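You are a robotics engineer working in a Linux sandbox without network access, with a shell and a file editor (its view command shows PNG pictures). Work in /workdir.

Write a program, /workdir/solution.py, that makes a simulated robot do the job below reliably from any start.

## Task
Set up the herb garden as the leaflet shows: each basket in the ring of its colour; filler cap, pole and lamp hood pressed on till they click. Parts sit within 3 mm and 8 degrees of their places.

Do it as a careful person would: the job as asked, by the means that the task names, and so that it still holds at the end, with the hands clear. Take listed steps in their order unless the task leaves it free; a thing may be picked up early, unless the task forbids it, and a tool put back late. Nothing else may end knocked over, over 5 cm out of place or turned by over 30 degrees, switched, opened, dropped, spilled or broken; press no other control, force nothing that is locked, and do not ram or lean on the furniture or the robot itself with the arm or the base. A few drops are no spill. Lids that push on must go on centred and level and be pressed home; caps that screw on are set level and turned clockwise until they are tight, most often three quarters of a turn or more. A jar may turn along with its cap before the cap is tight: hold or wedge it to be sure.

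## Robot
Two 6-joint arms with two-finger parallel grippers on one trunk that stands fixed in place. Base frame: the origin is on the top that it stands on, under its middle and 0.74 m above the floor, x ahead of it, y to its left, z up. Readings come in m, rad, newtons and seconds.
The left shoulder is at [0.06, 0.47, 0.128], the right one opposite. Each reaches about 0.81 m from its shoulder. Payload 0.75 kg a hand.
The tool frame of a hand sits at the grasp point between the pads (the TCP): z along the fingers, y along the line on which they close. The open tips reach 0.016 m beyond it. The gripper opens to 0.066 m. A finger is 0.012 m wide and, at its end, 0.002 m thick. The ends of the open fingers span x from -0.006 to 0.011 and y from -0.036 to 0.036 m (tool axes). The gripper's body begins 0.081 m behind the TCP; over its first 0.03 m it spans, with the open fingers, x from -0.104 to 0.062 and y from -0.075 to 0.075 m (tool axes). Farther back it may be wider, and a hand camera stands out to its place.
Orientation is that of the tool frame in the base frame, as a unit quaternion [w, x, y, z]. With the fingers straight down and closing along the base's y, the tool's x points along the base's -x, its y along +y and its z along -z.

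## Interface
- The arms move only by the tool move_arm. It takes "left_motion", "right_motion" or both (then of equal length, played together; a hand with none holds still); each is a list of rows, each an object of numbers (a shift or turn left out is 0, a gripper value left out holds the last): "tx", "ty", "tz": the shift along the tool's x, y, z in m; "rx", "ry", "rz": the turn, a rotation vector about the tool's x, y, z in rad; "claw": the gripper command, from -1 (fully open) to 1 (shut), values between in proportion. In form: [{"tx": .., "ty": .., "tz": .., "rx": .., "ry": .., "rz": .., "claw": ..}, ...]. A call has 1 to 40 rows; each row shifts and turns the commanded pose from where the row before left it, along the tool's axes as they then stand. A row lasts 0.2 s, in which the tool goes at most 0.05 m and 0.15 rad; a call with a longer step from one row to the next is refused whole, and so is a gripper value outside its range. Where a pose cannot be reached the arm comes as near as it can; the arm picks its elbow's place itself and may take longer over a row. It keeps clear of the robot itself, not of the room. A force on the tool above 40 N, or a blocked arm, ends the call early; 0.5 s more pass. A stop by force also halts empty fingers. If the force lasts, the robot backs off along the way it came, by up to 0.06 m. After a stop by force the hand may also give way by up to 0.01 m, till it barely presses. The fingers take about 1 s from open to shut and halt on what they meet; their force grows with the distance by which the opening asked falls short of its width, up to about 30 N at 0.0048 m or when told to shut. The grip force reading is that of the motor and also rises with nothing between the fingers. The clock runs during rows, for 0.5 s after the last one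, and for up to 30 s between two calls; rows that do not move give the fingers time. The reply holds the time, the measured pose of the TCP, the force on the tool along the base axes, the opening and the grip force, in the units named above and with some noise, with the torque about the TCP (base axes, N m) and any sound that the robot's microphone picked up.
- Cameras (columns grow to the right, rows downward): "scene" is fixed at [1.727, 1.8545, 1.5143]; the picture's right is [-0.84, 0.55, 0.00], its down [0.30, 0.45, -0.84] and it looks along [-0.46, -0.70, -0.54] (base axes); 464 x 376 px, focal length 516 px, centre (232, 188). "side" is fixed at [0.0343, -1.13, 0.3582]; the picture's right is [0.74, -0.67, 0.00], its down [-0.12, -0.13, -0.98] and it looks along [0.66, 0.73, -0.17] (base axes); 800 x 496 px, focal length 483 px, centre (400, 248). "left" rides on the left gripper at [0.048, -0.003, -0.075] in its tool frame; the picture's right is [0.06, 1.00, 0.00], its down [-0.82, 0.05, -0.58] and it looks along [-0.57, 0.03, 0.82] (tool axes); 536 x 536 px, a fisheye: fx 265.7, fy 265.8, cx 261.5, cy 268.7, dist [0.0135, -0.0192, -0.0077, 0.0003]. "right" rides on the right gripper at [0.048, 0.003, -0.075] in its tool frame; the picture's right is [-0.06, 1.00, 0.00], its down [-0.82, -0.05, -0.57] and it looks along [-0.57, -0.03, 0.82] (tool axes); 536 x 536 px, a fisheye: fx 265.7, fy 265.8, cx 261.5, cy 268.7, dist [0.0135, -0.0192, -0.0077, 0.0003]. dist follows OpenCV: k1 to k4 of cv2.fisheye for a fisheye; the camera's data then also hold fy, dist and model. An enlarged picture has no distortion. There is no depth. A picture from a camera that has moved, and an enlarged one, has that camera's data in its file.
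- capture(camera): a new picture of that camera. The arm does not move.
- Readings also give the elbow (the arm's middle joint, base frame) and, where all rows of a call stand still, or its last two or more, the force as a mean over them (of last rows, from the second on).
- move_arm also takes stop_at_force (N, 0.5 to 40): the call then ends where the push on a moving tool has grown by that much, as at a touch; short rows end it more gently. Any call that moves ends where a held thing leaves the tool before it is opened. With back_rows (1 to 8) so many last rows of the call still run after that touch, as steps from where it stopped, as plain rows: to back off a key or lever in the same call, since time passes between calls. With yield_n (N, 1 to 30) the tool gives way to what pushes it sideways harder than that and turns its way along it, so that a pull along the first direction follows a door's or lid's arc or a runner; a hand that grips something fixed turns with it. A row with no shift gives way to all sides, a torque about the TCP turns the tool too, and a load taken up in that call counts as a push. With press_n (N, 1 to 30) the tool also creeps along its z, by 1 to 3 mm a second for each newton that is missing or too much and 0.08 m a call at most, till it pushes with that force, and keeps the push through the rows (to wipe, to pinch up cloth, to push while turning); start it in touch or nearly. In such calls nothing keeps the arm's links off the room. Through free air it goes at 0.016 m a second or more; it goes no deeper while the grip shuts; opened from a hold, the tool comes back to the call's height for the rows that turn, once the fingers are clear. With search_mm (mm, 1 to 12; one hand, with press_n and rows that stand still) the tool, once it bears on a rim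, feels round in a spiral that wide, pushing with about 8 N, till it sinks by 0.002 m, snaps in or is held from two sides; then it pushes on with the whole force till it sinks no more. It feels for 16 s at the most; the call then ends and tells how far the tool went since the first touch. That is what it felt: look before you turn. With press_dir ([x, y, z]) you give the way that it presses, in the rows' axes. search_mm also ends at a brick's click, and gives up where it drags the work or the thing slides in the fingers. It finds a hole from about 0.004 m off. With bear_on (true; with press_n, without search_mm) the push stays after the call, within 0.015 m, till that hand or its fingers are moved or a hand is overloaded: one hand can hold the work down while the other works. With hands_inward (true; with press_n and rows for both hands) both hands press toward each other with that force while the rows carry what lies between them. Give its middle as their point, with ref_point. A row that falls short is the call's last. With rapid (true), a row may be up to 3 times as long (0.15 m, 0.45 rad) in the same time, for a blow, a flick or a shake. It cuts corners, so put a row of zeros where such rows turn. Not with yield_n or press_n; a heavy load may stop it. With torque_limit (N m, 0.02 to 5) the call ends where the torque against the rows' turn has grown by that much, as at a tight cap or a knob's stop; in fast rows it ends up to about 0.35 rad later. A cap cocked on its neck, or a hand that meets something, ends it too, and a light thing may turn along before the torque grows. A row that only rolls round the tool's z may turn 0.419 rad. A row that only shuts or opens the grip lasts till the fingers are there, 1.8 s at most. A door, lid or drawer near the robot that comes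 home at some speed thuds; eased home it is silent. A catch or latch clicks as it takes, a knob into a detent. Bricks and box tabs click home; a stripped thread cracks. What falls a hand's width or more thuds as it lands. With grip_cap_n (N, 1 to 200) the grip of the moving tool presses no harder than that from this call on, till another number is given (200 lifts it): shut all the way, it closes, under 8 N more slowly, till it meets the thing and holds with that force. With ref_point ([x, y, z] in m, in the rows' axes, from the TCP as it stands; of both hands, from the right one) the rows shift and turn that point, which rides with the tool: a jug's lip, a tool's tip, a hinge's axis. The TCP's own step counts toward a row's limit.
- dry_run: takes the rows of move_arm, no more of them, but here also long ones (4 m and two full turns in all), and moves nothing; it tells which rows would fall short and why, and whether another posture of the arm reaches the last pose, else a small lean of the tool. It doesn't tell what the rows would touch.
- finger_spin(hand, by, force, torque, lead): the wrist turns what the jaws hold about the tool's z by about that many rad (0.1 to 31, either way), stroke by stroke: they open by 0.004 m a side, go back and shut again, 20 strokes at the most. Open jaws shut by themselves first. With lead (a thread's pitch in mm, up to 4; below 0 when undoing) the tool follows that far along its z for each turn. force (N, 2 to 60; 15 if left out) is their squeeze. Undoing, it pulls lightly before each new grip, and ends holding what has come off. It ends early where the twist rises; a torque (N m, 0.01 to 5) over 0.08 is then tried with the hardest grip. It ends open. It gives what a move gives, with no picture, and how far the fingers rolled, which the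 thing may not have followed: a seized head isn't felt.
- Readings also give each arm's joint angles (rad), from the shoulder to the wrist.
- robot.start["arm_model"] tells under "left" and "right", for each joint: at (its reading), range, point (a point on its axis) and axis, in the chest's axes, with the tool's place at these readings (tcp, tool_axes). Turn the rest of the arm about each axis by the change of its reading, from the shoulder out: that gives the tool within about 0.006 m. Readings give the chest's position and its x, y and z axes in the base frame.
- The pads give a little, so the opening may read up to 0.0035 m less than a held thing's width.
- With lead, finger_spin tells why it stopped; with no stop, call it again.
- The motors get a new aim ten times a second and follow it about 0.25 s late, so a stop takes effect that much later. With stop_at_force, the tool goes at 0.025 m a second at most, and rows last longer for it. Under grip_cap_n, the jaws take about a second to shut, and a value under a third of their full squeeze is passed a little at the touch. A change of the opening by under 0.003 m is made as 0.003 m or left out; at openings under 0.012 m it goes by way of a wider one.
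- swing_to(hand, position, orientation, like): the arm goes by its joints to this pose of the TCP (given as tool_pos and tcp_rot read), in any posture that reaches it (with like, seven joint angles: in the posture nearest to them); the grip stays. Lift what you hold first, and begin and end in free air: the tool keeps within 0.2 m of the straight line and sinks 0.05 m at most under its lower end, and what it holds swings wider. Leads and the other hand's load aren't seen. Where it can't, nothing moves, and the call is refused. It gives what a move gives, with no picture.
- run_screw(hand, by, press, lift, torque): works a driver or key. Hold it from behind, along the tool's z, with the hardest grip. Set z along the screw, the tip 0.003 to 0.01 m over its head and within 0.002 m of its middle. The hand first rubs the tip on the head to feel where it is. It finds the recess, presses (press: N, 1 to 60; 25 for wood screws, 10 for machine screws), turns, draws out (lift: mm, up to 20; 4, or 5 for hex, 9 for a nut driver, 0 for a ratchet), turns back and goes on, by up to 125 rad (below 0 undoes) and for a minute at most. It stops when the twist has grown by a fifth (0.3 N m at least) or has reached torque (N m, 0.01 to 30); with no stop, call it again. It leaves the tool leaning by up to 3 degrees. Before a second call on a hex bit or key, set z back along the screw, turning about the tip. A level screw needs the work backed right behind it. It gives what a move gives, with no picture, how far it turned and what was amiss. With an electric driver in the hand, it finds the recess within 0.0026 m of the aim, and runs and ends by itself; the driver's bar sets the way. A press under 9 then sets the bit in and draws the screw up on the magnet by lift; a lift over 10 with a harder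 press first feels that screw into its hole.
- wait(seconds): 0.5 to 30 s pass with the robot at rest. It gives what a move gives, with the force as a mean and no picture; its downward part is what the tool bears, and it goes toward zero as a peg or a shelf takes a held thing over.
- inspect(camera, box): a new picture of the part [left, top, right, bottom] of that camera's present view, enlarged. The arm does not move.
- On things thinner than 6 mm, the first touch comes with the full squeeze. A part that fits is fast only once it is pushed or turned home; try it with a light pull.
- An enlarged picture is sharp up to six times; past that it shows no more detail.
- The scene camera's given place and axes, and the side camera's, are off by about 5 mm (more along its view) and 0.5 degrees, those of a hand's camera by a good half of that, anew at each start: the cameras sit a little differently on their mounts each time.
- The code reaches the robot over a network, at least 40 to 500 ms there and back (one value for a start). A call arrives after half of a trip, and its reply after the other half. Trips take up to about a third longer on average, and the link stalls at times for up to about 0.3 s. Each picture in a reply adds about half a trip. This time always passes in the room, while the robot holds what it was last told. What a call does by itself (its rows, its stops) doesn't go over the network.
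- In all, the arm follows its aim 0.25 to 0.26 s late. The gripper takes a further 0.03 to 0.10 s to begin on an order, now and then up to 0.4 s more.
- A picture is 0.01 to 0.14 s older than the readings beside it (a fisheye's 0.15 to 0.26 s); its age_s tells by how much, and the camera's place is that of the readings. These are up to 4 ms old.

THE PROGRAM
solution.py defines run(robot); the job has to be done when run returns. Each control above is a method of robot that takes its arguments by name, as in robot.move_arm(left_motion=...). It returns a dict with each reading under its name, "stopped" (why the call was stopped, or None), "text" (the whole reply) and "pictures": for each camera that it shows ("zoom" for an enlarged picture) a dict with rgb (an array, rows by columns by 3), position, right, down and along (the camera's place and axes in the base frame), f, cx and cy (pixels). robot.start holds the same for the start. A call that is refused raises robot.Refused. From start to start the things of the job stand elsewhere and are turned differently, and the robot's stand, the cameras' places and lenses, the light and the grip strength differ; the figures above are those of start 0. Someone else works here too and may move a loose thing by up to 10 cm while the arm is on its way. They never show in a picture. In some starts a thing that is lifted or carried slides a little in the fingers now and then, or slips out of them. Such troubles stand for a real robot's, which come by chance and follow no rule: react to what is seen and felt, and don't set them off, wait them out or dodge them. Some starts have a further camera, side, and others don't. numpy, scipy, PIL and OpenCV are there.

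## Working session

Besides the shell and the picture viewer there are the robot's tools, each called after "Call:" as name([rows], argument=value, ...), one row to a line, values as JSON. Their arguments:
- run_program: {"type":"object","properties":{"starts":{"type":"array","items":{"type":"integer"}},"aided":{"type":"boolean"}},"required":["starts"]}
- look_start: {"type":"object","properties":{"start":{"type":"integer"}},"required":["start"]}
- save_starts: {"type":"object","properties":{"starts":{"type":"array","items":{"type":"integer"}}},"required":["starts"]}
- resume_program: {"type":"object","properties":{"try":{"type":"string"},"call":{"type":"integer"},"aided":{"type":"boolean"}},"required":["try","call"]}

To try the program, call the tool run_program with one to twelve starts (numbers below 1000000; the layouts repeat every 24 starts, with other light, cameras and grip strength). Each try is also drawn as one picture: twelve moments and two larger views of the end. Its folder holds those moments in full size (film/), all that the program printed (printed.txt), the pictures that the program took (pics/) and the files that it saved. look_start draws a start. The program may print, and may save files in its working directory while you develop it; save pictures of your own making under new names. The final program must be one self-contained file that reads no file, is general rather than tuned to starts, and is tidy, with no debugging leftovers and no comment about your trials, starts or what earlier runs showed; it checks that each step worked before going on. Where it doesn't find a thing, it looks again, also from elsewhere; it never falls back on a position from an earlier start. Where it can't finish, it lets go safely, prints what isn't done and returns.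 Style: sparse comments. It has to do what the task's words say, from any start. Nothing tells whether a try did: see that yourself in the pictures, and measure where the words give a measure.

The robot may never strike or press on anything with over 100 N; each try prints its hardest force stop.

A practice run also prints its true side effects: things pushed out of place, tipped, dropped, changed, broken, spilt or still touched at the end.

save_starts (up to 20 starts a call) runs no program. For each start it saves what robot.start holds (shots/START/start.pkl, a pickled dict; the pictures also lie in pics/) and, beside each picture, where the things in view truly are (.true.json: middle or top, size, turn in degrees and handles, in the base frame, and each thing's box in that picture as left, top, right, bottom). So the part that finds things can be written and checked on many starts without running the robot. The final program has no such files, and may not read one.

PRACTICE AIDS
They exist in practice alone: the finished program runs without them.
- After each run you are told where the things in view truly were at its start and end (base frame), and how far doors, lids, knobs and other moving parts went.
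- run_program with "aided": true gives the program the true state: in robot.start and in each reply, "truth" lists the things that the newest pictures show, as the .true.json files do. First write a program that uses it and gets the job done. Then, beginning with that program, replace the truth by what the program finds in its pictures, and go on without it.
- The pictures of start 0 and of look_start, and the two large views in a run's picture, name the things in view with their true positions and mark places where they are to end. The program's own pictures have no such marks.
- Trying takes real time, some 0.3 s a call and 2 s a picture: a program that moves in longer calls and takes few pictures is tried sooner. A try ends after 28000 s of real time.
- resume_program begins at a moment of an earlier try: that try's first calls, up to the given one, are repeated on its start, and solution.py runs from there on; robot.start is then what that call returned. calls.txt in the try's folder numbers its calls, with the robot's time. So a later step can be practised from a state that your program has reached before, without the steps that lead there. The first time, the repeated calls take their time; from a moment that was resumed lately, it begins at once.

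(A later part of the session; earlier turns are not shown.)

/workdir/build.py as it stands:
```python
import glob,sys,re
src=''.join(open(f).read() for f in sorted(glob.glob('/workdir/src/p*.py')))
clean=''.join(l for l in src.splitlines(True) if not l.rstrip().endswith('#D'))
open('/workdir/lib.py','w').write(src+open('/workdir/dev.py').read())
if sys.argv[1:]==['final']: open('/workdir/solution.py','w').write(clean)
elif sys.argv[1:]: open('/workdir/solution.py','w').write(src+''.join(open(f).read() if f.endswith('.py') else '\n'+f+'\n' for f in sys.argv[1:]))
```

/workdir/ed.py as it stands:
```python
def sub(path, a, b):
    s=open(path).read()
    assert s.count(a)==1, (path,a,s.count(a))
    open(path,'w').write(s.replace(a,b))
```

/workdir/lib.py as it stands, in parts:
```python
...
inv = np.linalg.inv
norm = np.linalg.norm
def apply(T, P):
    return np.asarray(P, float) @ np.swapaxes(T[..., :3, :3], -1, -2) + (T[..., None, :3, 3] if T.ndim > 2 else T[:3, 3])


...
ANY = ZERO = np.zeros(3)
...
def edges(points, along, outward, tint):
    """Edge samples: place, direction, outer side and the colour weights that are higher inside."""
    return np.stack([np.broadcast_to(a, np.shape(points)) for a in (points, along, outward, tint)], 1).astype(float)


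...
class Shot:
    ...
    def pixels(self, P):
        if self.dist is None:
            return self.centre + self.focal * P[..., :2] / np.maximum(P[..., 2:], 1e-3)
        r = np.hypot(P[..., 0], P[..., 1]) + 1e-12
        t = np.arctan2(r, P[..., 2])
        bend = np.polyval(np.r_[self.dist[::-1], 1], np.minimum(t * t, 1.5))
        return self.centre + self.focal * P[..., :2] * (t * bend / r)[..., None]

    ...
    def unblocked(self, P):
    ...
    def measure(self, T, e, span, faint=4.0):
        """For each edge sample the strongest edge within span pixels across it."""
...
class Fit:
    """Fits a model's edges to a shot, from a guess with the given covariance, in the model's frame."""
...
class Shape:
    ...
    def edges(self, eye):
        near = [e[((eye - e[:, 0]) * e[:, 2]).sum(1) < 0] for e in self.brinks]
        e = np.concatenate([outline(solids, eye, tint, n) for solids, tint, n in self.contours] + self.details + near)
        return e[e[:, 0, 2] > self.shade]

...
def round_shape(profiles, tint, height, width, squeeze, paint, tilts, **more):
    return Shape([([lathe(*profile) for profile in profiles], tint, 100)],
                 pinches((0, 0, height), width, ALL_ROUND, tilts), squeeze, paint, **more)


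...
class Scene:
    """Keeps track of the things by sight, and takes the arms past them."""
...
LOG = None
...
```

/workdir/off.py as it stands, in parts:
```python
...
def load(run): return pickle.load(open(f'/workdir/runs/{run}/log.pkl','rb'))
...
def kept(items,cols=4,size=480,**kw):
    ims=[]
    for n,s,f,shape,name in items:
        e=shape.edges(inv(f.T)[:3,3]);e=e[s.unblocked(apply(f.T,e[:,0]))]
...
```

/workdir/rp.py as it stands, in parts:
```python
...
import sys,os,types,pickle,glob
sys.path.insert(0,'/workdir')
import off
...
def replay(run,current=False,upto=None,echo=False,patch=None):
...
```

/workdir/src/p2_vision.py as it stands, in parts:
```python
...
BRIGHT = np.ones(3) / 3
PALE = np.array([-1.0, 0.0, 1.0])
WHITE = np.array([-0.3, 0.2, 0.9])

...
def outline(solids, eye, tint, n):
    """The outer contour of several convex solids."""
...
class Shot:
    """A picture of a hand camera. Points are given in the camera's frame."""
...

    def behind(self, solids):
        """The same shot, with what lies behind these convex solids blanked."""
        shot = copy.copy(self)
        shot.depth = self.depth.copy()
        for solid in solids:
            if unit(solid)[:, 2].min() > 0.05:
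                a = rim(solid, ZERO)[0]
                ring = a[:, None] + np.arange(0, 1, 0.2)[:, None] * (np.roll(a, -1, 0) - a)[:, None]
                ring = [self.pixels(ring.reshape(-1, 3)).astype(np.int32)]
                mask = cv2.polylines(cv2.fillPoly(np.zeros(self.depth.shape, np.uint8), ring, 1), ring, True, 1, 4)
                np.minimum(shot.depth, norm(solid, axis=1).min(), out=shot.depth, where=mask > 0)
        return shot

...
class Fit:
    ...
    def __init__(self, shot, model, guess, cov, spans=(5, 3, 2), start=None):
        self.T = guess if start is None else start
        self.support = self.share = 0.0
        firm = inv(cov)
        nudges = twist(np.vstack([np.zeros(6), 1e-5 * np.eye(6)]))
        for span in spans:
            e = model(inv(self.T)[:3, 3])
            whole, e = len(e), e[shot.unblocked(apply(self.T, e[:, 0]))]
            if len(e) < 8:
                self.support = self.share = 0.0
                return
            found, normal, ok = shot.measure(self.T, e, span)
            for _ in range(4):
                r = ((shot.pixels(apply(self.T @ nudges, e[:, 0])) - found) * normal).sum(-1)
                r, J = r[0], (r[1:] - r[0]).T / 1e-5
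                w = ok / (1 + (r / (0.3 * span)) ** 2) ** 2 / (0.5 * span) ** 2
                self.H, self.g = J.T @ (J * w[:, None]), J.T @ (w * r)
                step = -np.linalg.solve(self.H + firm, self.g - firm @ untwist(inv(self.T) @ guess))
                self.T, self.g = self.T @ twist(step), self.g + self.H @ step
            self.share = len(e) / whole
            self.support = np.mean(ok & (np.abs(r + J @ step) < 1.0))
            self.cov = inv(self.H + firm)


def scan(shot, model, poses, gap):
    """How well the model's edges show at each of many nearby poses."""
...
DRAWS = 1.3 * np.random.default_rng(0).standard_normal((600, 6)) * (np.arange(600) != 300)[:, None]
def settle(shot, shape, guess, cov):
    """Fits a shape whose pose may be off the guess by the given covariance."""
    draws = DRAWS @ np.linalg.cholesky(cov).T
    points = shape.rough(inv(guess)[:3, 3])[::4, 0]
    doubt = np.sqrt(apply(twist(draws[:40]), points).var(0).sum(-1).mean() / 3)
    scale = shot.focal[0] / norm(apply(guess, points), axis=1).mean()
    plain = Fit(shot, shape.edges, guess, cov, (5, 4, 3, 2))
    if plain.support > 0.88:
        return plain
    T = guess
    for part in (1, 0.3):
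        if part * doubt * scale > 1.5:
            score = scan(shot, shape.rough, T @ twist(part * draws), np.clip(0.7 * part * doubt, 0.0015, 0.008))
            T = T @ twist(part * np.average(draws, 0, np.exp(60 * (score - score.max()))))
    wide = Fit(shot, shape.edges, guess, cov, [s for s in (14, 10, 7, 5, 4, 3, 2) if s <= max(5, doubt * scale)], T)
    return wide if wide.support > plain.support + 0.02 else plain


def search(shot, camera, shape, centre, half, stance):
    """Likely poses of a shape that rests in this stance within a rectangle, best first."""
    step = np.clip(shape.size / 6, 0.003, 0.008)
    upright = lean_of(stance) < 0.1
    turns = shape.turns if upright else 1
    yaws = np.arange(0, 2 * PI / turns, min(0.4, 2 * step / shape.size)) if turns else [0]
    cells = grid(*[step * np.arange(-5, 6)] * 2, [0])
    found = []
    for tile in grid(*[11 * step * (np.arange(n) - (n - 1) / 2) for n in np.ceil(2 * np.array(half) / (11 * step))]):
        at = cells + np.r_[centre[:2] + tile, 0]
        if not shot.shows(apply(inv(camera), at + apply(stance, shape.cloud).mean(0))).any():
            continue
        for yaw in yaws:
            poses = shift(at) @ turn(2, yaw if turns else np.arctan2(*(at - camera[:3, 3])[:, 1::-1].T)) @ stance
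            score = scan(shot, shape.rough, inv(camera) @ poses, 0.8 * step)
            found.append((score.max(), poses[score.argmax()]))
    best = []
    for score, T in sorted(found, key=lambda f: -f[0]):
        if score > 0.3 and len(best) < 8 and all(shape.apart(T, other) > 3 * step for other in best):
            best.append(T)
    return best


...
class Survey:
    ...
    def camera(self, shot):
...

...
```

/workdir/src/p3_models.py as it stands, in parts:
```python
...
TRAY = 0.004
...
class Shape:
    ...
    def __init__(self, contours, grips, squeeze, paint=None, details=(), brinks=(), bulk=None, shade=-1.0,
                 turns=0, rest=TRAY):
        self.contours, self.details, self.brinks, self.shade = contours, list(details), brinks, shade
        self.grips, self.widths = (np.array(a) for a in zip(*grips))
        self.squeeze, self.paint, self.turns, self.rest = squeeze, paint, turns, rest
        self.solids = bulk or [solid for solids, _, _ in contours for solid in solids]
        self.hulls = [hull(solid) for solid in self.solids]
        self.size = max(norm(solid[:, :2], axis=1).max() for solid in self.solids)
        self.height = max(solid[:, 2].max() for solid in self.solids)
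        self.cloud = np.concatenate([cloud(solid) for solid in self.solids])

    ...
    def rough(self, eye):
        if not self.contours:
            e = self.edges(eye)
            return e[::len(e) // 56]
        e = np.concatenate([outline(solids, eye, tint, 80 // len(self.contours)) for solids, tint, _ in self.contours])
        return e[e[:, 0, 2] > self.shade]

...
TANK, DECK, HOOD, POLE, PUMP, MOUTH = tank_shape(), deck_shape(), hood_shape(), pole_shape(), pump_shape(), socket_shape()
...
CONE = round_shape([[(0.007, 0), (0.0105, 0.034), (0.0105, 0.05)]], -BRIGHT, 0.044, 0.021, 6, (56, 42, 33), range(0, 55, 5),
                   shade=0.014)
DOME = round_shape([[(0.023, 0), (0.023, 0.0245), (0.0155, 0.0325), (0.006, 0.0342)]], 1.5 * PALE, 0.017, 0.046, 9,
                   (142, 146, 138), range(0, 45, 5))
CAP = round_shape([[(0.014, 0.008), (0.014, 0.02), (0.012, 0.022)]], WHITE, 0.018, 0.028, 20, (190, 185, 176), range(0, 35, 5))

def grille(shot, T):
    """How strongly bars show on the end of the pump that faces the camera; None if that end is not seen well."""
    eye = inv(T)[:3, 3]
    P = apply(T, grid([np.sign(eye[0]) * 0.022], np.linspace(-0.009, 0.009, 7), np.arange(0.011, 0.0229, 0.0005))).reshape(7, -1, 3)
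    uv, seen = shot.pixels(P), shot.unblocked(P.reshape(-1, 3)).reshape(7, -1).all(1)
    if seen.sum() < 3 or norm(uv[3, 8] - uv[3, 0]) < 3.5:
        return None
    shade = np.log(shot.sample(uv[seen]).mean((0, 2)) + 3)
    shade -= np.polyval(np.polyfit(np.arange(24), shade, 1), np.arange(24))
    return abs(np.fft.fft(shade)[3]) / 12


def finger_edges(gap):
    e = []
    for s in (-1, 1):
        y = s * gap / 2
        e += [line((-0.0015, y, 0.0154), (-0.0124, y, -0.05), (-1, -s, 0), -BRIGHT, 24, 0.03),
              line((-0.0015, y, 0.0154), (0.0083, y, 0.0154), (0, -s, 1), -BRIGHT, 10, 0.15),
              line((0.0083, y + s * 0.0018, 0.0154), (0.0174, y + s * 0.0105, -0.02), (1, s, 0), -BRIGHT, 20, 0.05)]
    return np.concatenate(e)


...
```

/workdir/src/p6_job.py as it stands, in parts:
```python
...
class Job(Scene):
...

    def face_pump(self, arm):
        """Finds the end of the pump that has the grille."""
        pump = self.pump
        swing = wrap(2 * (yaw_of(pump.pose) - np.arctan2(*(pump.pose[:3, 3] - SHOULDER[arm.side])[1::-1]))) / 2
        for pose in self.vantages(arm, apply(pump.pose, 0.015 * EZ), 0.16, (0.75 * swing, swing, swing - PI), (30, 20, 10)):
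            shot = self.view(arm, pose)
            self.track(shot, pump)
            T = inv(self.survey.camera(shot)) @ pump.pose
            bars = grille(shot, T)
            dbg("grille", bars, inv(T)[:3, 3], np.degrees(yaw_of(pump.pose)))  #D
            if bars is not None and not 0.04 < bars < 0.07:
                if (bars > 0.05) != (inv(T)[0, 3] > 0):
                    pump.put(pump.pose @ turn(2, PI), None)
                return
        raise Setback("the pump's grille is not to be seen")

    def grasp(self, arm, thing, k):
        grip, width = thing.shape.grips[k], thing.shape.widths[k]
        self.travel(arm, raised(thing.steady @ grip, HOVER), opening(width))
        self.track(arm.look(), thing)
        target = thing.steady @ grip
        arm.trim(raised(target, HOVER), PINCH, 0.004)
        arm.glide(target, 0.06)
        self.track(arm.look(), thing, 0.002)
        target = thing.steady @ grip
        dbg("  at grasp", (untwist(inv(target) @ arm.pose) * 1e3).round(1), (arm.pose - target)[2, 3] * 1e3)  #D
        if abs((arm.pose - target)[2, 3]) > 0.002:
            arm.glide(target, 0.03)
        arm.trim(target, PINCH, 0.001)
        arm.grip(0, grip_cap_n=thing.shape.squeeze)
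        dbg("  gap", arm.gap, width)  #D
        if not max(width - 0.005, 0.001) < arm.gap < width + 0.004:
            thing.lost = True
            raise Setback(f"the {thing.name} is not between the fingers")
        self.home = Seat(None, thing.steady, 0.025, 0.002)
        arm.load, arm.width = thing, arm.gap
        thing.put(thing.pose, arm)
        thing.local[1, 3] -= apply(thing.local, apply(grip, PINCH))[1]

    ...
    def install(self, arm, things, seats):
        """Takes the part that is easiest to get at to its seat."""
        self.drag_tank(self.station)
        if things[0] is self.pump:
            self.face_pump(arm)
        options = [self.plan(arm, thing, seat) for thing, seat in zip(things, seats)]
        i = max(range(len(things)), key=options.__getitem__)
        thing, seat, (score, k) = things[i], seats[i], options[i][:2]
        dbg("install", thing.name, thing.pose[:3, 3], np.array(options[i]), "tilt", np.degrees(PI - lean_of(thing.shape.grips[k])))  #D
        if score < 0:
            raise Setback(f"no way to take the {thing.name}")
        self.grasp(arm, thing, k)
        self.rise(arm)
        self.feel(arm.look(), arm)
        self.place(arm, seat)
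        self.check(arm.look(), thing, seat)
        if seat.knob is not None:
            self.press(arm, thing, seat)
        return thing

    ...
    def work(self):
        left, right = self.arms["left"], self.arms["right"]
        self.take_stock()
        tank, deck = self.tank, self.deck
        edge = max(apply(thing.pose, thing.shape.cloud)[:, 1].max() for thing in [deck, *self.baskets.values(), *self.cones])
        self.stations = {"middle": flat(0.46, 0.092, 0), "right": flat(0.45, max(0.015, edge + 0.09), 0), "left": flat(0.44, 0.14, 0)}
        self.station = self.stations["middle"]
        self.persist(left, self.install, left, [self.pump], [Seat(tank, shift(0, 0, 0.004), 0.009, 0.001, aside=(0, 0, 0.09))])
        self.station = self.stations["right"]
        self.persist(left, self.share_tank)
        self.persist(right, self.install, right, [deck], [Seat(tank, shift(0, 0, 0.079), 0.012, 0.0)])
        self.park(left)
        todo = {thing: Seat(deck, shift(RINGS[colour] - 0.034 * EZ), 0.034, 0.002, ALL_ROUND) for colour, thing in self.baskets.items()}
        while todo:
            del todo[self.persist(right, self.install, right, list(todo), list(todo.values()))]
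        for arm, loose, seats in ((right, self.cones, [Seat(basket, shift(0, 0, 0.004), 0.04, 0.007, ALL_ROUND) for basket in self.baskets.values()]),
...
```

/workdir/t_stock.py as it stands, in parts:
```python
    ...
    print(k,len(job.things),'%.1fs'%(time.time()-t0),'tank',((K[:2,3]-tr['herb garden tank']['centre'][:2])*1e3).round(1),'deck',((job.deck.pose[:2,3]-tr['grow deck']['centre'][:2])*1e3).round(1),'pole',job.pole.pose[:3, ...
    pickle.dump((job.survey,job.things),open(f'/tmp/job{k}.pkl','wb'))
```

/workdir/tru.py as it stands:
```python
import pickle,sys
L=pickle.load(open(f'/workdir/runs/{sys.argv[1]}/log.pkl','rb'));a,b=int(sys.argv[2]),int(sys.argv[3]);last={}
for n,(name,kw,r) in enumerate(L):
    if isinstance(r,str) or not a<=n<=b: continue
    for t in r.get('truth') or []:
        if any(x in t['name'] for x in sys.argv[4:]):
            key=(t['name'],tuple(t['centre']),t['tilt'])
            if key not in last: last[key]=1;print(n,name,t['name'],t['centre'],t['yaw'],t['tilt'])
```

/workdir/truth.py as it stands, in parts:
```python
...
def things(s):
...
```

View /tmp/m.png

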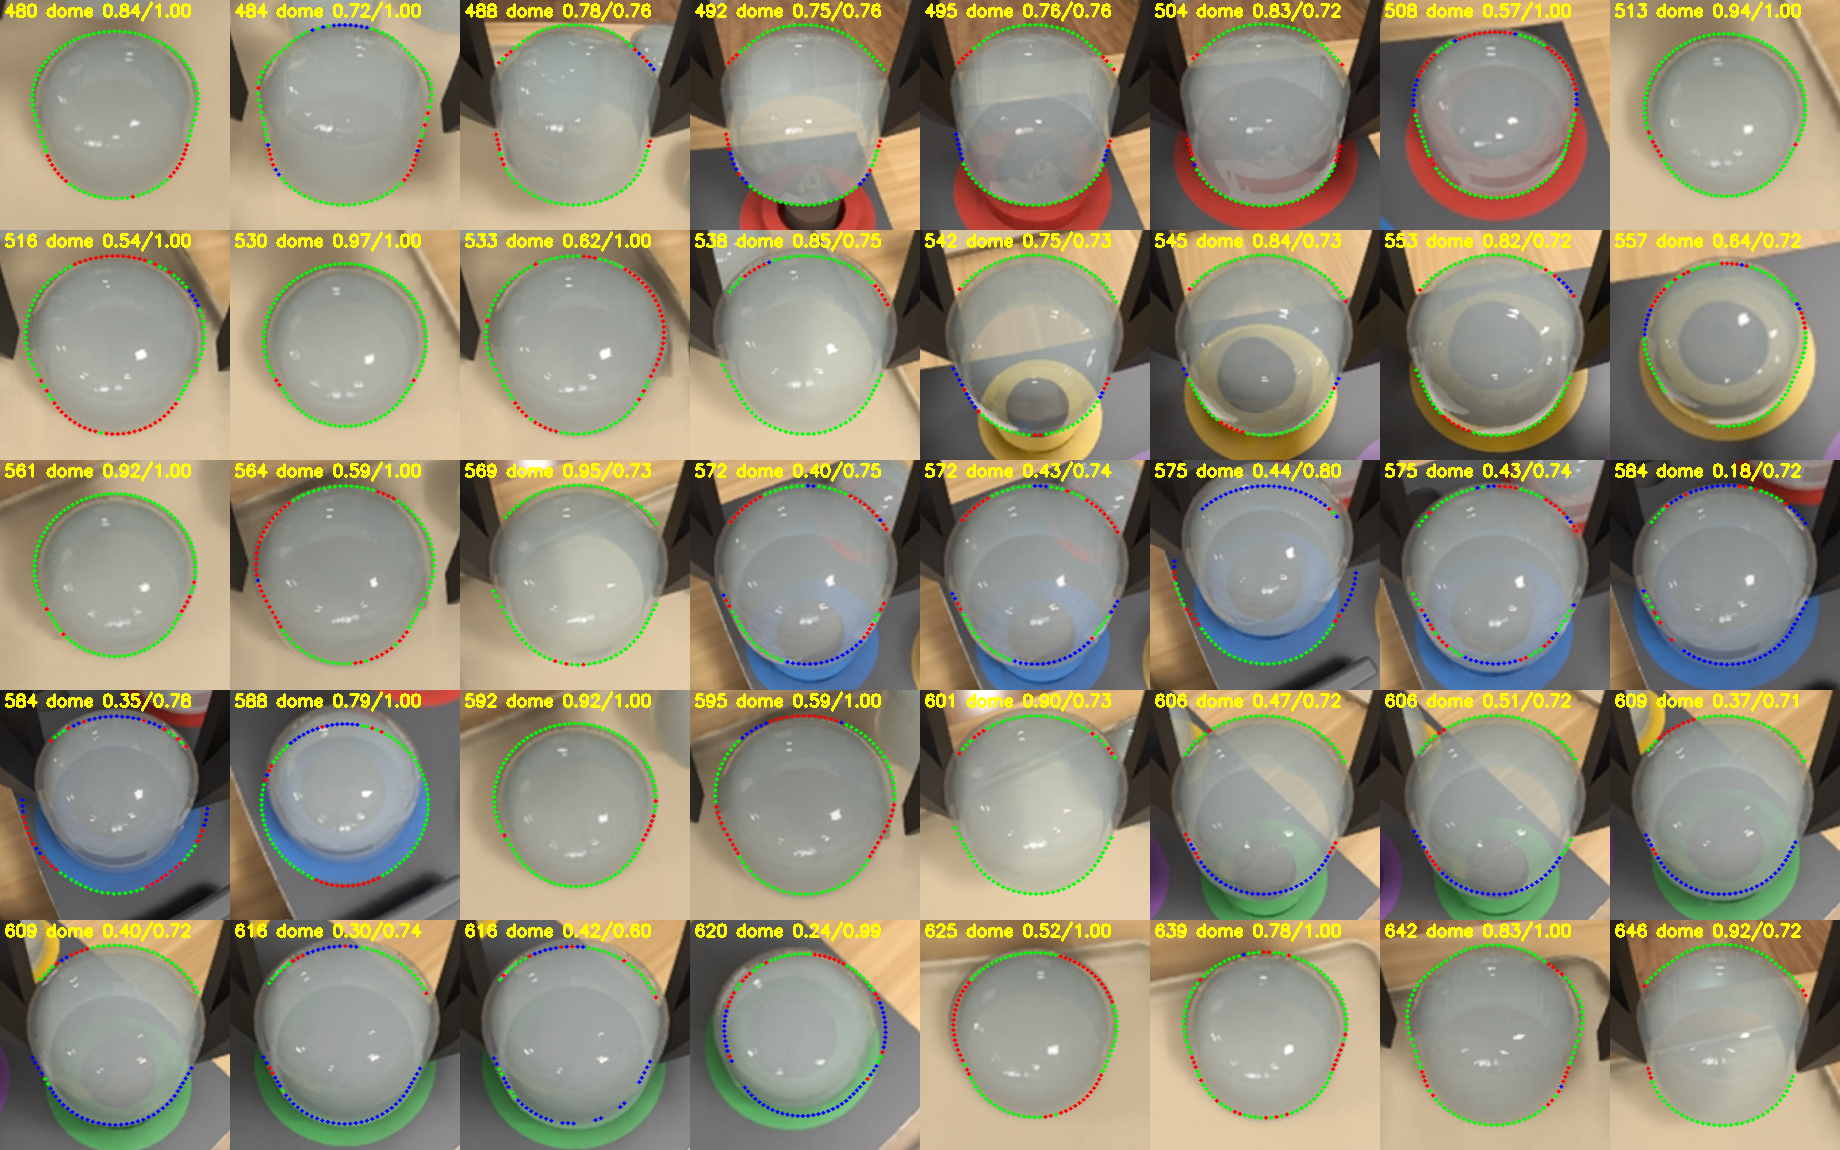

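```bash
cd /workdir && python3 - <<'EOF'
from ed import sub
p='src/p2_vision.py'
sub(p,'''    def behind(self, solids):''','''    def greyness(self):
        """The same shot, bright where it is pale and without colour."""
        shot = copy.copy(self)
        shot.rgb = np.repeat(0.6 * self.rgb.mean(-1, keepdims=True) - 1.4 * np.ptp(self.rgb, axis=-1, keepdims=True), 3, -1)
        return shot

    def behind(self, solids):''')
sub(p,'''            self.support = np.mean(ok & (np.abs(r + J @ step) < 1.0))''','''            slack = np.maximum(1.0, 0.0005 * shot.focal[0] / norm(apply(self.T, e[:, 0]), axis=1))
            self.support = np.mean(ok & (np.abs(r + J @ step) < slack))''')
sub(p,'''    draws = DRAWS @ np.linalg.cholesky(cov).T
''','''    shot = shot.greyness() if shape.milky else shot
    draws = DRAWS @ np.linalg.cholesky(cov).T
''')
sub(p,'''    step = np.clip(shape.size / 6, 0.003, 0.008)
''','''    shot = shot.greyness() if shape.milky else shot
    step = np.clip(shape.size / 6, 0.003, 0.008)
''')
sub(p,'''PALE = np.array([-1.0, 0.0, 1.0])
''','')
p='src/p3_models.py'
sub(p,'''                 turns=0, rest=TRAY):''','''                 turns=0, rest=TRAY, milky=False):''')
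sub(p,'''self.squeeze, self.paint, self.turns, self.rest = squeeze, paint, turns, rest''','''self.squeeze, self.paint, self.turns, self.rest, self.milky = squeeze, paint, turns, rest, milky''')
sub(p,'''1.5 * PALE, 0.017, 0.046, 9,
                   (142, 146, 138), range(0, 45, 5))''','''BRIGHT, 0.017, 0.046, 9,
                   (142, 146, 138), range(0, 45, 5), milky=True)''')
s=open(p).read();a=s.index('def grille');b=s.index('def finger_edges');open(p,'w').write(s[:a]+s[b:])
p='src/p6_job.py'
s=open(p).read();a=s.index('    def face_pump');b=s.index('    def grasp');open(p,'w').write(s[:a]+s[b:])
sub(p,'''        if things[0] is self.pump:
            self.face_pump(arm)
''','')
sub(p,'''0.009, 0.001, aside=(0, 0, 0.09))''','''0.009, 0.001, (0, 180), (0, 0, 0.09))''')
EOF
python3 build.py
cat > bench.py <<'EOF'
"""fits(run): every settle() call of a run as (call, shapename, shot, guess, cov, oldfit, camera), in terms of the current lib"""
import sys,os,pickle,copy
sys.path.insert(0,'/workdir')
import rp,off,lib
from off import np,cv2
def shapes(m):
    d={k:getattr(m,k) for k in 'TANK DECK HOOD POLE PUMP MOUTH CONE DOME CAP'.split()};d.update(m.BASKETS);return d
def fits(run):
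    f=f'/tmp/fits_{run}.pkl'
    if not os.path.exists(f):
        out=[];S={}
        def patch(m):
            names={id(v):k for k,v in shapes(m).items()};old=m.Scene.fit
            def fit(self,shot,shape,pose,cov,itself=None):
                r=old(self,shot,shape,pose,cov,itself)
                if itself is not None:
                    n=len(m.LOG.log)-1;cam=self.survey.camera(shot)
                    d={k:v for k,v in shot.__dict__.items() if k not in('rgb','depth','border')}
                    key=(shot.q.tobytes(),shot.side)
                    if key not in S: S[key]=(cv2.imencode('.png',shot.rgb.astype(np.uint8))[1],cv2.imencode('.png',(np.minimum(shot.depth,.255)*1000).astype(np.uint8))[1])
                    out.append(dict(n=n,kind=names[id(shape)],shot=d,key=key,guess=np.linalg.inv(cam)@pose,cov=cov,T=r.T,support=r.support,share=r.share,cam=cam,held=any(a.load is itself for a in self.arms.values())))
                return r
            m.Scene.fit=fit;m.print=lambda *a:None
        rp.replay(run,patch=patch);pickle.dump((out,S),open(f,'wb'))
    out,S=pickle.load(open(f,'rb'))
    for o in out: o['run']=run;o['img']=S[o['key']]
    return out
def shot(o):
    s=lib.Shot.__new__(lib.Shot);s.__dict__.update(o['shot']);s.rgb=cv2.imdecode(o['img'][0],1).astype(np.float32)
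    d=cv2.imdecode(o['img'][1],0);s.depth=np.where(d==255,9,d/1000);return s
def refit(o,shape=None):
    s=shot(o);shape=shape or shapes(lib)[o['kind']];f=lib.settle(s,shape,o['guess'],o['cov']);return (o['n'],s,f,shape,o['kind'])
EOF
cat > /tmp/a.py <<'EOF'
from bench import *
F=[o for r in ('012_start5','012_start11') for o in fits(r) if o['kind']=='DOME']
R=[refit(o) for o in F]
print(np.round([r[2].support for r in R],2))
idx=np.argsort([r[2].support for r in R])[:24]
off.kept([(n,(lambda s:(setattr(s,'rgb',s.rgb*1.0+60),s)[1])(s.greyness()),f,sh,k) for n,s,f,sh,k in (R[i] for i in idx)],8,230)
EOF
PYTHONPATH=. python3 /tmp/a.py
```

```text
Traceback (most recent call last):
  File "/tmp/a.py", line 1, in <module>
    from bench import *
  File "/workdir/bench.py", line 4, in <module>
    import rp,off,lib
  File "/workdir/rp.py", line 4, in <module>
    import off
  File "/workdir/off.py", line 1, in <module>
    from lib import *
  File "/workdir/lib.py", line 9, in <module>
    import cv2
ModuleNotFoundError: No module named 'cv2'
```

View /tmp/m.png

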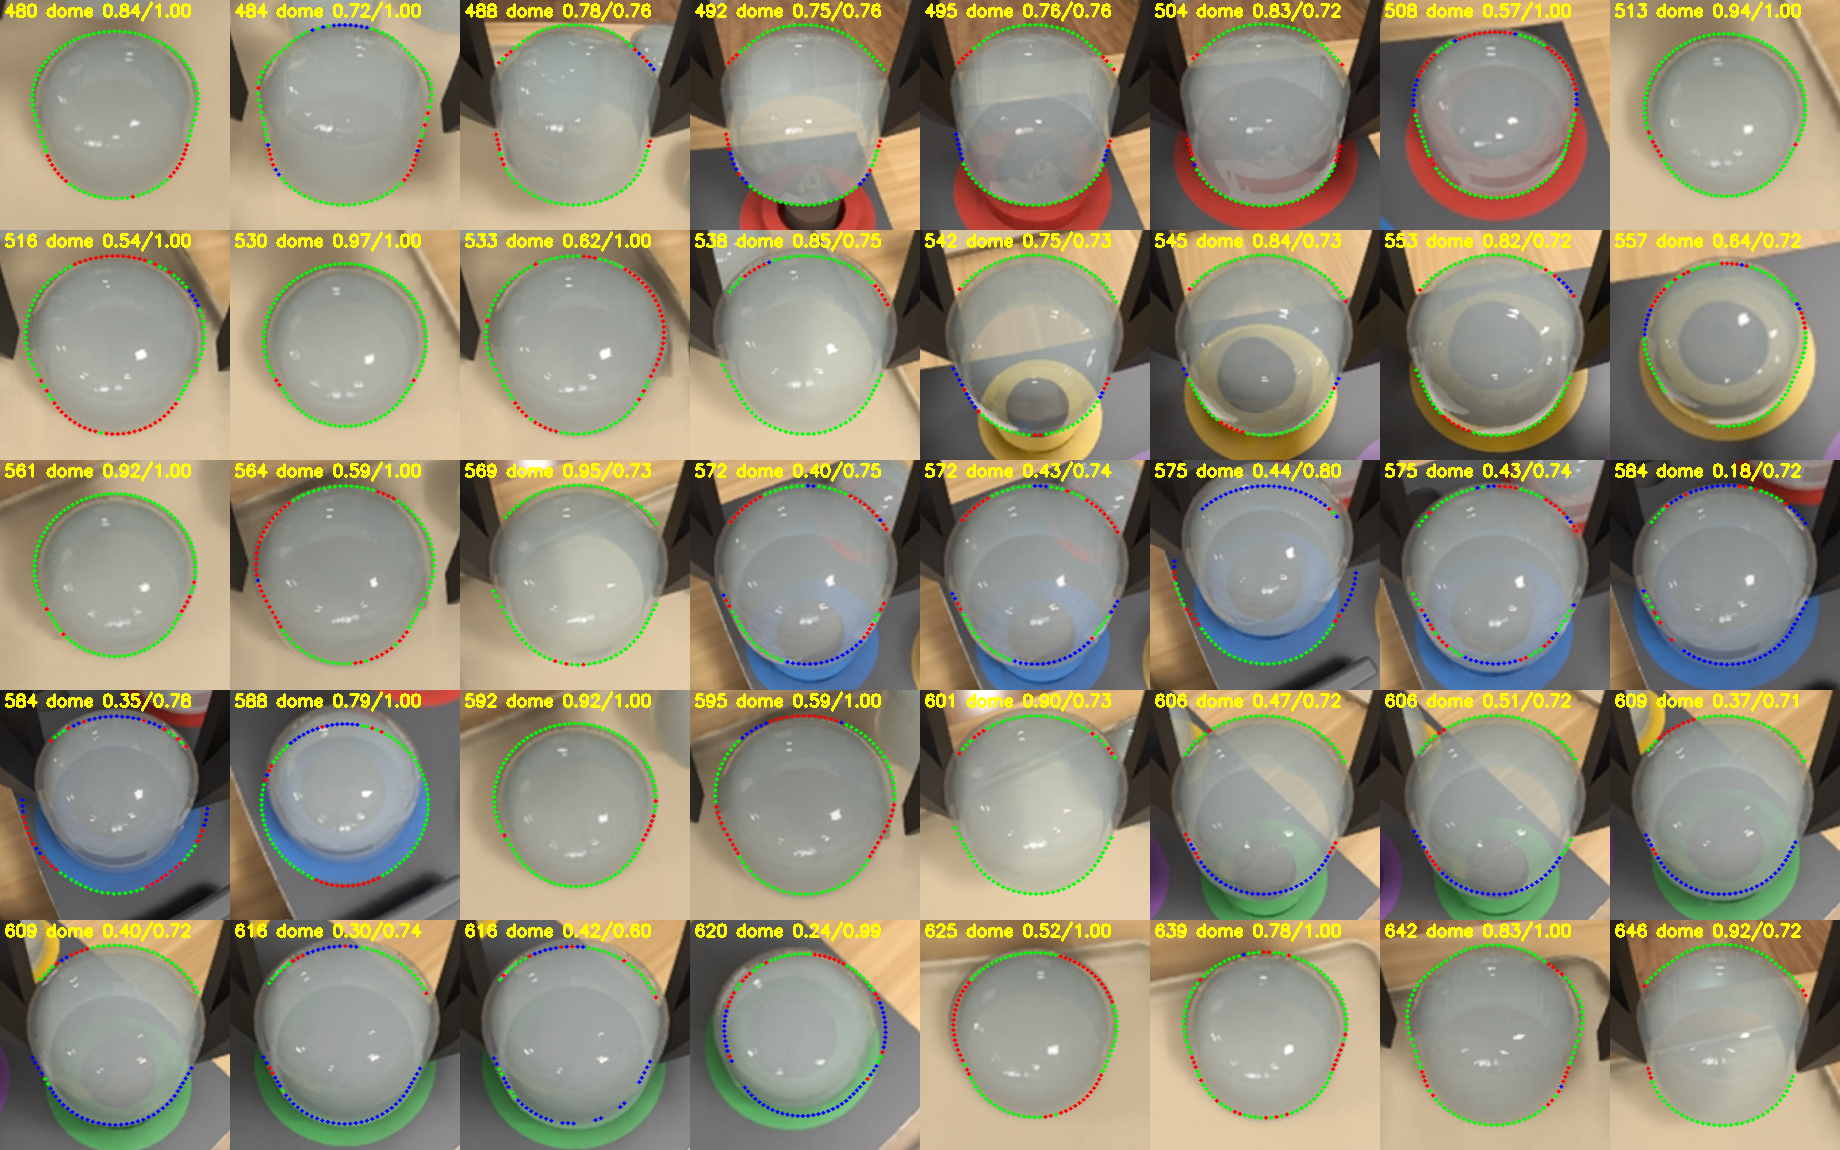

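```bash
cd /workdir && cp /tmp/a.py a.py && python3 a.py
```

```text
[0.85 0.58 0.86 0.91 0.91 0.68 0.75 0.95 0.78 0.57 0.71 0.74 0.49 0.7  0.   0.27 1.   0.23 0.39 0.84 0.97 0.62 0.   0.92 0.56 0.58 0.93 0.55 0.31 0.41 0.7  0.47 0.88 0.93 0.77 0.81 0.83 0.88 0.9
 0.59 0.94 0.82 0.91 0.75 0.71 0.84 0.85 0.77 0.77 0.58 0.97 0.78 0.9  0.84 0.84 0.78 0.82 0.83 0.88 0.79 0.95 0.56 0.59 0.57 0.7  0.63 0.   0.   0.26 0.2  0.78 0.   0.   0.04 0.33 0.68 0.   0.
 0.12 0.49 0.16 0.21 0.84 0.75 0.94 0.81 0.83 0.88 0.75 0.86 0.84 0.61 0.87 0.77 0.92 0.82 0.93 0.92 0.81 0.97 0.8  0.78 0.93 0.97 1.   0.66 0.97 0.85 0.86 0.76 0.76 0.83 0.82 0.83 0.83 0.85 0.91
 0.77 0.91 0.69 0.75 0.76 0.77 0.91 0.91 0.67 0.99 0.75 0.9  0.7  0.81 0.54 0.75 0.12 0.08 0.34 0.44 0.   0.76 0.03 0.06 0.31 0.54 0.17 0.16 0.11 0.3  0.26 0.28 0.48 0.05 0.63 0.95 0.79 0.76 0.62
 0.58 0.88 0.88 0.63 0.86 0.63]
```

```bash
cd /workdir && cat > a.py <<'EOF'
from bench import *
F=[o for r in ('012_start5','012_start11') for o in fits(r) if o['kind']=='DOME']
R=[refit(F[i]) for i in (1,9,14,22,27,28,66,71,72,76,134,138)]
def g(s):
    s=s.greyness();s.rgb=s.rgb*1.2+120;return s
off.kept([(n,g(s),f,sh,k) for n,s,f,sh,k in R],6,230)
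EOF
python3 a.py
```

```text
(no output)
```

View /tmp/m.png

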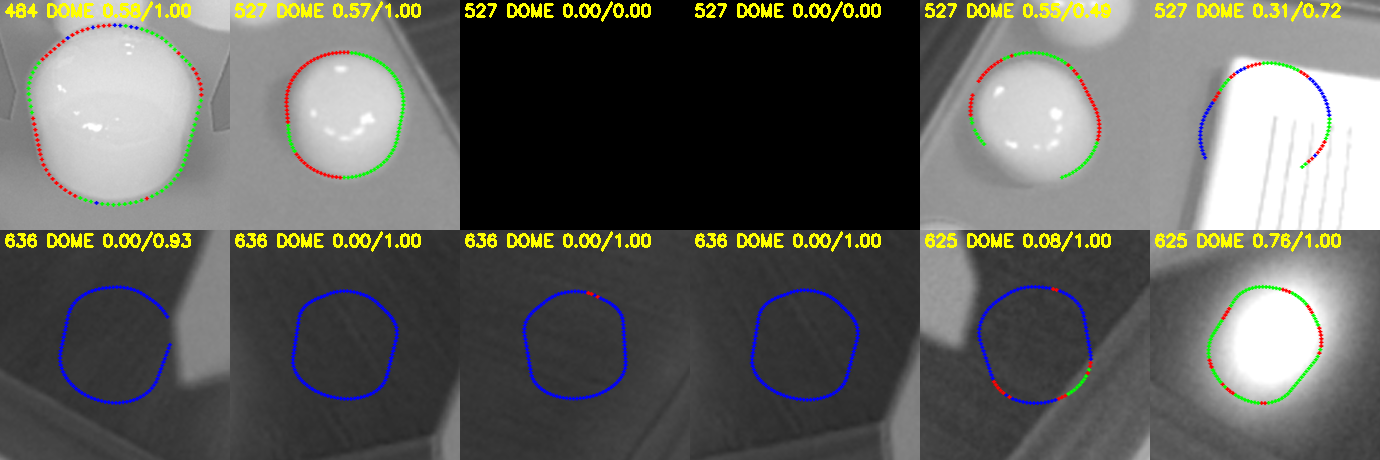

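```bash
cd /workdir && cat > a.py <<'EOF'
from bench import *
from lib import *
F=[o for r in ('012_start5','012_start11') for o in fits(r) if o['kind']=='DOME' and abs(o['cov'][0,0]-9e-6)>1e-9]
S=[shot(o) for o in F]
def mk(p,tint=ANY):
    r0,r1,z1,r2,z2,r3,z3=p
    return round_shape([[(r0,0),(r1,z1),(r2,z2),(r3,z3)]],tint,.017,.046,9,(142,146,138),[0])
def ev(p,idx):
    sh=mk(p);out=[]
    for i in idx:
        o=F[i];f=Fit(S[i],sh.edges,o['guess'],o['cov'],(5,4,3,2),o['T'] if o['support']>.55 and o['n'] not in(588,) else None)
        e=sh.edges(inv(f.T)[:3,3]);e=e[S[i].unblocked(apply(f.T,e[:,0]))]
        fd,n,ok=S[i].measure(f.T,e,3);r=((S[i].pixels(apply(f.T,e[:,0]))-fd)*n).sum(1)
        out.append((f.support,np.mean(np.where(ok,np.minimum(r*r,4),4))))
    return np.array(out)
p=np.array([.023,.023,.0245,.0155,.0325,.006,.0342]);idx=range(0,len(F),2)
best=ev(p,idx)[:,1].mean();print(len(F),best,ev(p,idx)[:,0].mean())
for step in (.001,.0005,.0003):
  for rep in range(2):
    for k in range(5):
        for s in (1,-1):
            q=p.copy();q[k]+=s*step*(2 if k in(2,3) else 1);c=ev(q,idx)[:,1].mean()
            if c<best: best,p=c,q;break
  print(step,best,p)
print(ev(p,range(len(F)))[:,0].round(2))
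EOF
time python3 a.py
```

```text
93 0.6471976817084638 0.8783778071292722
0.001 0.6335176746990244 [0.023  0.023  0.0245 0.0155 0.0335 0.006  0.0342]
0.0005 0.6155055858392792 [0.023  0.023  0.0245 0.0145 0.034  0.006  0.0342]
0.0003 0.6155055858392792 [0.023  0.023  0.0245 0.0145 0.034  0.006  0.0342]
[0.88 0.92 0.96 1.   0.99 1.   0.87 0.99 0.92 0.96 0.89 0.89 0.89 0.93 0.94 0.76 0.9  0.91 0.99 0.96 0.97 0.99 0.99 0.97 0.96 0.72 0.91 0.93 0.93 0.86 0.89 0.88 0.93 0.99 0.99 0.8  0.35 0.85 0.88
 0.97 0.92 0.92 0.89 0.92 0.97 0.93 0.86 0.92 0.93 1.   0.92 0.96 0.92 0.81 0.92 0.78 0.9  0.93 0.96 0.72 0.77 0.99 0.93 0.9  0.87 0.86 0.93 0.94 0.96 0.94 0.77 1.   0.92 0.97 0.69 0.77 0.85 0.85
 0.93 0.95 0.65 0.73 0.76 0.87 0.84 0.91 0.92 0.96 0.91 0.93 0.93 0.93 0.67]
real	0m27.516s
user	0m27.453s
sys	0m0.252s
```

```bash
cd /workdir && python3 - <<'EOF'
from ed import sub
p='src/p2_vision.py'
sub(p,'''    shot = shot.greyness() if shape.milky else shot
    draws =''','''    draws =''')
sub(p,'''    T = guess
    for part in (1, 0.3):
        if part * doubt * scale > 1.5:
            score = scan(shot, shape.rough,''','''    T, coarse = guess, shot.greyness() if shape.milky else shot
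    for part in (1, 0.3):
        if part * doubt * scale > 1.5:
            score = scan(coarse, shape.rough,''')
p='src/p3_models.py'
sub(p,'''        e = np.concatenate([outline(solids, eye, tint, 80 // len(self.contours)) for solids, tint, _ in self.contours])''',
'''        e = np.concatenate([outline(solids, eye, BRIGHT if self.milky else tint, 80 // len(self.contours))
                            for solids, tint, _ in self.contours])''')
sub(p,'''(0.0155, 0.0325), (0.006, 0.0342)]], BRIGHT,''','''(0.0145, 0.034)]], ANY,''')
EOF
python3 build.py; sed -i "s/    pickle.dump((job.survey/    T=[x['centre'] for s in S for x in s.truth if 'dome' in x['name']];print('   domes',[round(1e3*min(norm(d.pose[:2,3]-t[:2]) for t in T),1) for d in job.domes])\n&/" t_stock.py; (python3 t_stock.py 0 2 3 4 > /tmp/o1 & python3 t_stock.py 5 6 7 8 > /tmp/o2; wait; cat /tmp/o1 /tmp/o2); awk '$1>=716 && $1<=761' runs/012_start5/dbg.txt | cut -c1-150;  awk '$1>=39 && $1<=80' runs/012_start2/dbg.txt | cut -c1-150; python3 tru.py 012_start2 39 86 tank dome
```

```text
0 21 32.0s tank [-1.  -3.9] deck [-0.8 -4.2] pole [0.52  0.516 0.004] 84.0 cap [0.614 0.535 0.004]
   domes [np.float64(71.2), np.float64(4.5), np.float64(4.3), np.float64(3.9), np.float64(3.9)]
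2 21 28.5s tank [ 9.2 -0.7] deck [8.1 0.5] pole [0.545 0.517 0.004] 90.0 cap [0.622 0.522 0.004]
   domes [np.float64(8.3), np.float64(7.6), np.float64(9.6), np.float64(8.9), np.float64(66.9)]
3 21 28.1s tank [0.3 0.4] deck [-0.8  0.3] pole [0.537 0.542 0.004] 84.0 cap [0.62  0.548 0.004]
   domes [np.float64(62.6), np.float64(5.0), np.float64(1.3), np.float64(2.2), np.float64(3.9)]
4 21 29.4s tank [-0.8 -3. ] deck [-4.2 -1.2] pole [0.539 0.542 0.004] 84.0 cap [0.63  0.552 0.004]
   domes [np.float64(72.2), np.float64(2.8), np.float64(5.2), np.float64(4.6), np.float64(5.1)]
5 21 27.8s tank [-5.1 -4.1] deck [-4.3 -4. ] pole [0.515 0.501 0.004] 89.0 cap [0.594 0.507 0.004]
   domes [np.float64(5.9), np.float64(71.0), np.float64(6.6), np.float64(5.4), np.float64(6.1)]
6 21 27.6s tank [1.7 0.5] deck [ 1.  -0.1] pole [0.537 0.518 0.004] 83.0 cap [0.628 0.524 0.004]
   domes [np.float64(71.8), np.float64(2.7), np.float64(3.3), np.float64(2.1), np.float64(3.0)]
7 21 27.4s tank [1. 2.] deck [1.8 2. ] pole [0.52  0.532 0.004] 93.0 cap [0.609 0.551 0.004]
   domes [np.float64(74.5), np.float64(1.7), np.float64(2.5), np.float64(0.9), np.float64(1.7)]
8 21 31.5s tank [-3.8 -5.7] deck [-6.5 -3.9] pole [0.521 0.524 0.004] 88.0 cap [0.6   0.528 0.004]
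   domes [np.float64(71.0), np.float64(4.4), np.float64(5.7), np.float64(6.4), np.float64(5.6)]
 716   track deck 1 0.195 [ 0.  -1.1  0.5 -5.3 -2.5 -1.7]
 716   spot cap 0.96 1 [-1.1  1.6 -1.9 -3.7 -8.9 -0. ]
 716   CHECK cap True [ 1.1 -1.3 -2.3] 0.0273 -2.62
 716 install pole [0.5144 0.5009 0.004 ] [0.0137 1.     0.0119 0.0114] tilt 0
 716   travel [0.5174 0.5008 0.204 ] -0.005 (0, 0.04)
 720   track pole 0.806 1 [  3.3  -4.2  -0.7  -8.9  -1.4 104.9]
 720    trim [4.6129 1.4152 3.1658]
 721    trim [0.2547 1.1004 0.127 ]
 724   track pole 0.706 1 [-0.   1.1  0.7  6.7  1.6  0.7]
 724   at grasp [-1.4  1.7  1.6 -0.9 -0.3 -7.9] -1.6
 724    trim [-1.2721 -1.796  -0.2379]
 725    trim [1.1174 0.3612 0.0001]
 726    trim [ 0.1507 -0.65    0.1697]
 727   gap 0.0209 0.016
 727 SETBACK the pole is not between the fingers
 727   travel [0.443  0.501  0.2056] -0.005 (0, 0)
 730   travel [0.4735 0.4438 0.2056] -0.005 (0, 0)
 733   travel [0.4689 0.5604 0.2056] -0.005 (0, 0)
 736   found 0.741 [0.5151 0.5035 0.0021] 93.6
 736 install pole [0.5151 0.5035 0.004 ] [0.0137 1.     0.0119 0.0114] tilt 0
 736   travel [0.5181 0.5037 0.204 ] -0.00133 (0, 0)
 739   track pole 0.835 1 [ 0.2 -3.3 -0.6 -9.3 -0.2  3.3]
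 739    trim [ 3.7693 -0.483   0.1127]
 742   track pole 0.729 1 [0.2 0.9 0.7 8.5 0.8 0.6]
 742   at grasp [ 0.7 -0.9  1.6  2.1 -1.4 -3.8] -1.59
 742    trim [ 0.6493  0.9455 -0.1149]
 743    trim [-0.7642 -0.4073  0.068 ]
 744   gap 0.015 0.016
 747   spot pole 0.798 0.582 [  0.8  -1.    0.9 -11.2  -3.8  -1.2]
 747   travel [0.4357 0.2293 0.2418] 0 (0, 0)
 750   track deck 1 0.0922 [-0.4 -0.5  0.4 -3.8 -1.  -0.3]
 750   spot socket 0 0 [ 0. -0. -0.  0.  0. -0.]
 750   spot pole 0.636 0.582 [ 0.2 -0.1  0.4 -2.  -1.8  0.2]
 753   track deck 0.923 0.138 [-0.4 -0.3  0.2 -2.3 -1.4  0.4]
 753   spot socket 0.833 0.562 [-1.1 -0.1  0.2  0.   0.1  6.8]
 753   spot pole 0.717 0.582 [-0.  -0.  -0.1  0.3  0.1 -0.3]
 753    trim [-1.5542  2.8366  0.3128]
 754    trim [ 0.2519  0.1307 -0.116 ]
 755   at place [-1.4  0.3  2.9  2.9 -1.1  4.7]
 755   at place [-1.4  0.3  2.9  2.9 -1.1  4.7]
 757   spot pole 0.6 0.471 [ 1.1  2.4 -0.8 18.6 -7.1 -1.1]
 761   track deck 0.967 0.213 [-0.3 -0.1  0.4 -2.5 -1.   0.7]
 761   spot pole 0.75 0.871 [ -0.4   1.4  -1.6   0.   12.2 -41.7]
 761   CHECK pole True [-0.4  1.3 -1.6] 0.0114 -0.0417
 761   travel [0.439  0.2098 0.234 ] 0.00226 (0, 0)
  39 drag [0.5102 0.1235] -174 grip 4 [-0.      0.0776  0.0744] (np.int64(61), np.float64(0.005713483282796557)) 61
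  39   travel [0.5185 0.0463 0.1194] -0.00221 (0, 0)
  42   track tank 0.832 0.468 [ 0.3  0.7 -0.2  5.4 -1.4  1.2]
  42    trim [-0.2346 -0.0947 -0.1447]
  45   track tank 0.93 0.372 [-0.1 -1.1  0.3  0.5  1.4 -2.9]
  45   at grasp [-1.   1.  -0.5 -3.4 -5.3  0.5] 0.991
  45    trim [-1.0521  0.5719 -0.039 ]
  46    trim [-0.7223  1.0838 -0.0693]
  47    trim [-0.6498  1.1145 -0.0608]
  48    trim [-0.6498  1.1145 -0.0608]
  49    trim [-0.6498  1.1145 -0.0608]
  51   gap 0.0326 0.033
  52 move_arm stopped in row 38 (left hand): the held thing left the tool; the commanded pose is now the measured one stopped in row 38 (left hand): t
  52 SETBACK the left arm was stopped: stopped in row 38 (left hand): the held thing left the tool; the commanded pose is now the measured one
  56   travel [0.4146 0.1296 0.2051] 0.00472 (0, 0)
  59   travel [0.3609 0.0664 0.1897] -0.00311 (0, 0)
  62   travel [0.4726 0.1508 0.2051] -0.0033 (0, 0)
  65   found 0.984 [0.4366 0.1241 0.0018] -110
  65   travel [ 0.36 -0.48  0.24] -0.005 (0, 0)
  66 drag [0.4366 0.1241] -110 grip 40 [ 0.0008 -0.061   0.0705] (np.int64(40), np.float64(0.00758328602719624)) 40
  66   travel [0.3791 0.1445 0.1228] -0.005 (0, 0)
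  69   track tank 0.918 0.445 [-0.7  3.3 -6.7  5.8 -3.1  8.1]
  69    trim [ 5.6454 -1.5786  0.1633]
  70    trim [ 0.1237 -0.8457 -0.1116]
  73   track tank 0.905 0.444 [ 0.5 -0.2  0.1 -2.3 -0.6  1. ]
  73   at grasp [ 2.1  0.1  1.7  3.3 -1.   6. ] -2.2
  74    trim [-1.1049 -0.4987 -0.0338]
  75    trim [0.1221 0.0424 0.0512]
  76   gap 0.0027 0.003
  80   travel [0.4087 0.141  0.2051] 0.000577 (0, 0)
39 move_arm herb garden tank [0.502, 0.111, 0.038] -174.0 0
39 move_arm sprouting dome [0.618, 0.302, 0.021] 92.0 0
39 move_arm sprouting dome [0.616, 0.377, 0.021] 92.0 0
39 move_arm sprouting dome [0.613, 0.452, 0.021] 92.0 0
39 move_arm sprouting dome [0.553, 0.303, 0.021] 84.0 0
51 move_arm herb garden tank [0.502, 0.112, 0.038] -173.0 0
52 move_arm herb garden tank [0.443, 0.121, 0.038] -109.0 0
52 move_arm sprouting dome [0.606, 0.309, 0.021] 89.0 0
52 move_arm sprouting dome [0.607, 0.384, 0.021] 89.0 0
52 move_arm sprouting dome [0.609, 0.459, 0.021] 89.0 0
52 move_arm sprouting dome [0.541, 0.313, 0.021] 81.0 0
76 move_arm herb garden tank [0.442, 0.121, 0.038] -110.0 0
77 move_arm herb garden tank [0.45, 0.11, 0.038] 4.0 1
79 move_arm herb garden tank [0.45, 0.11, 0.038] 4.0 0
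```

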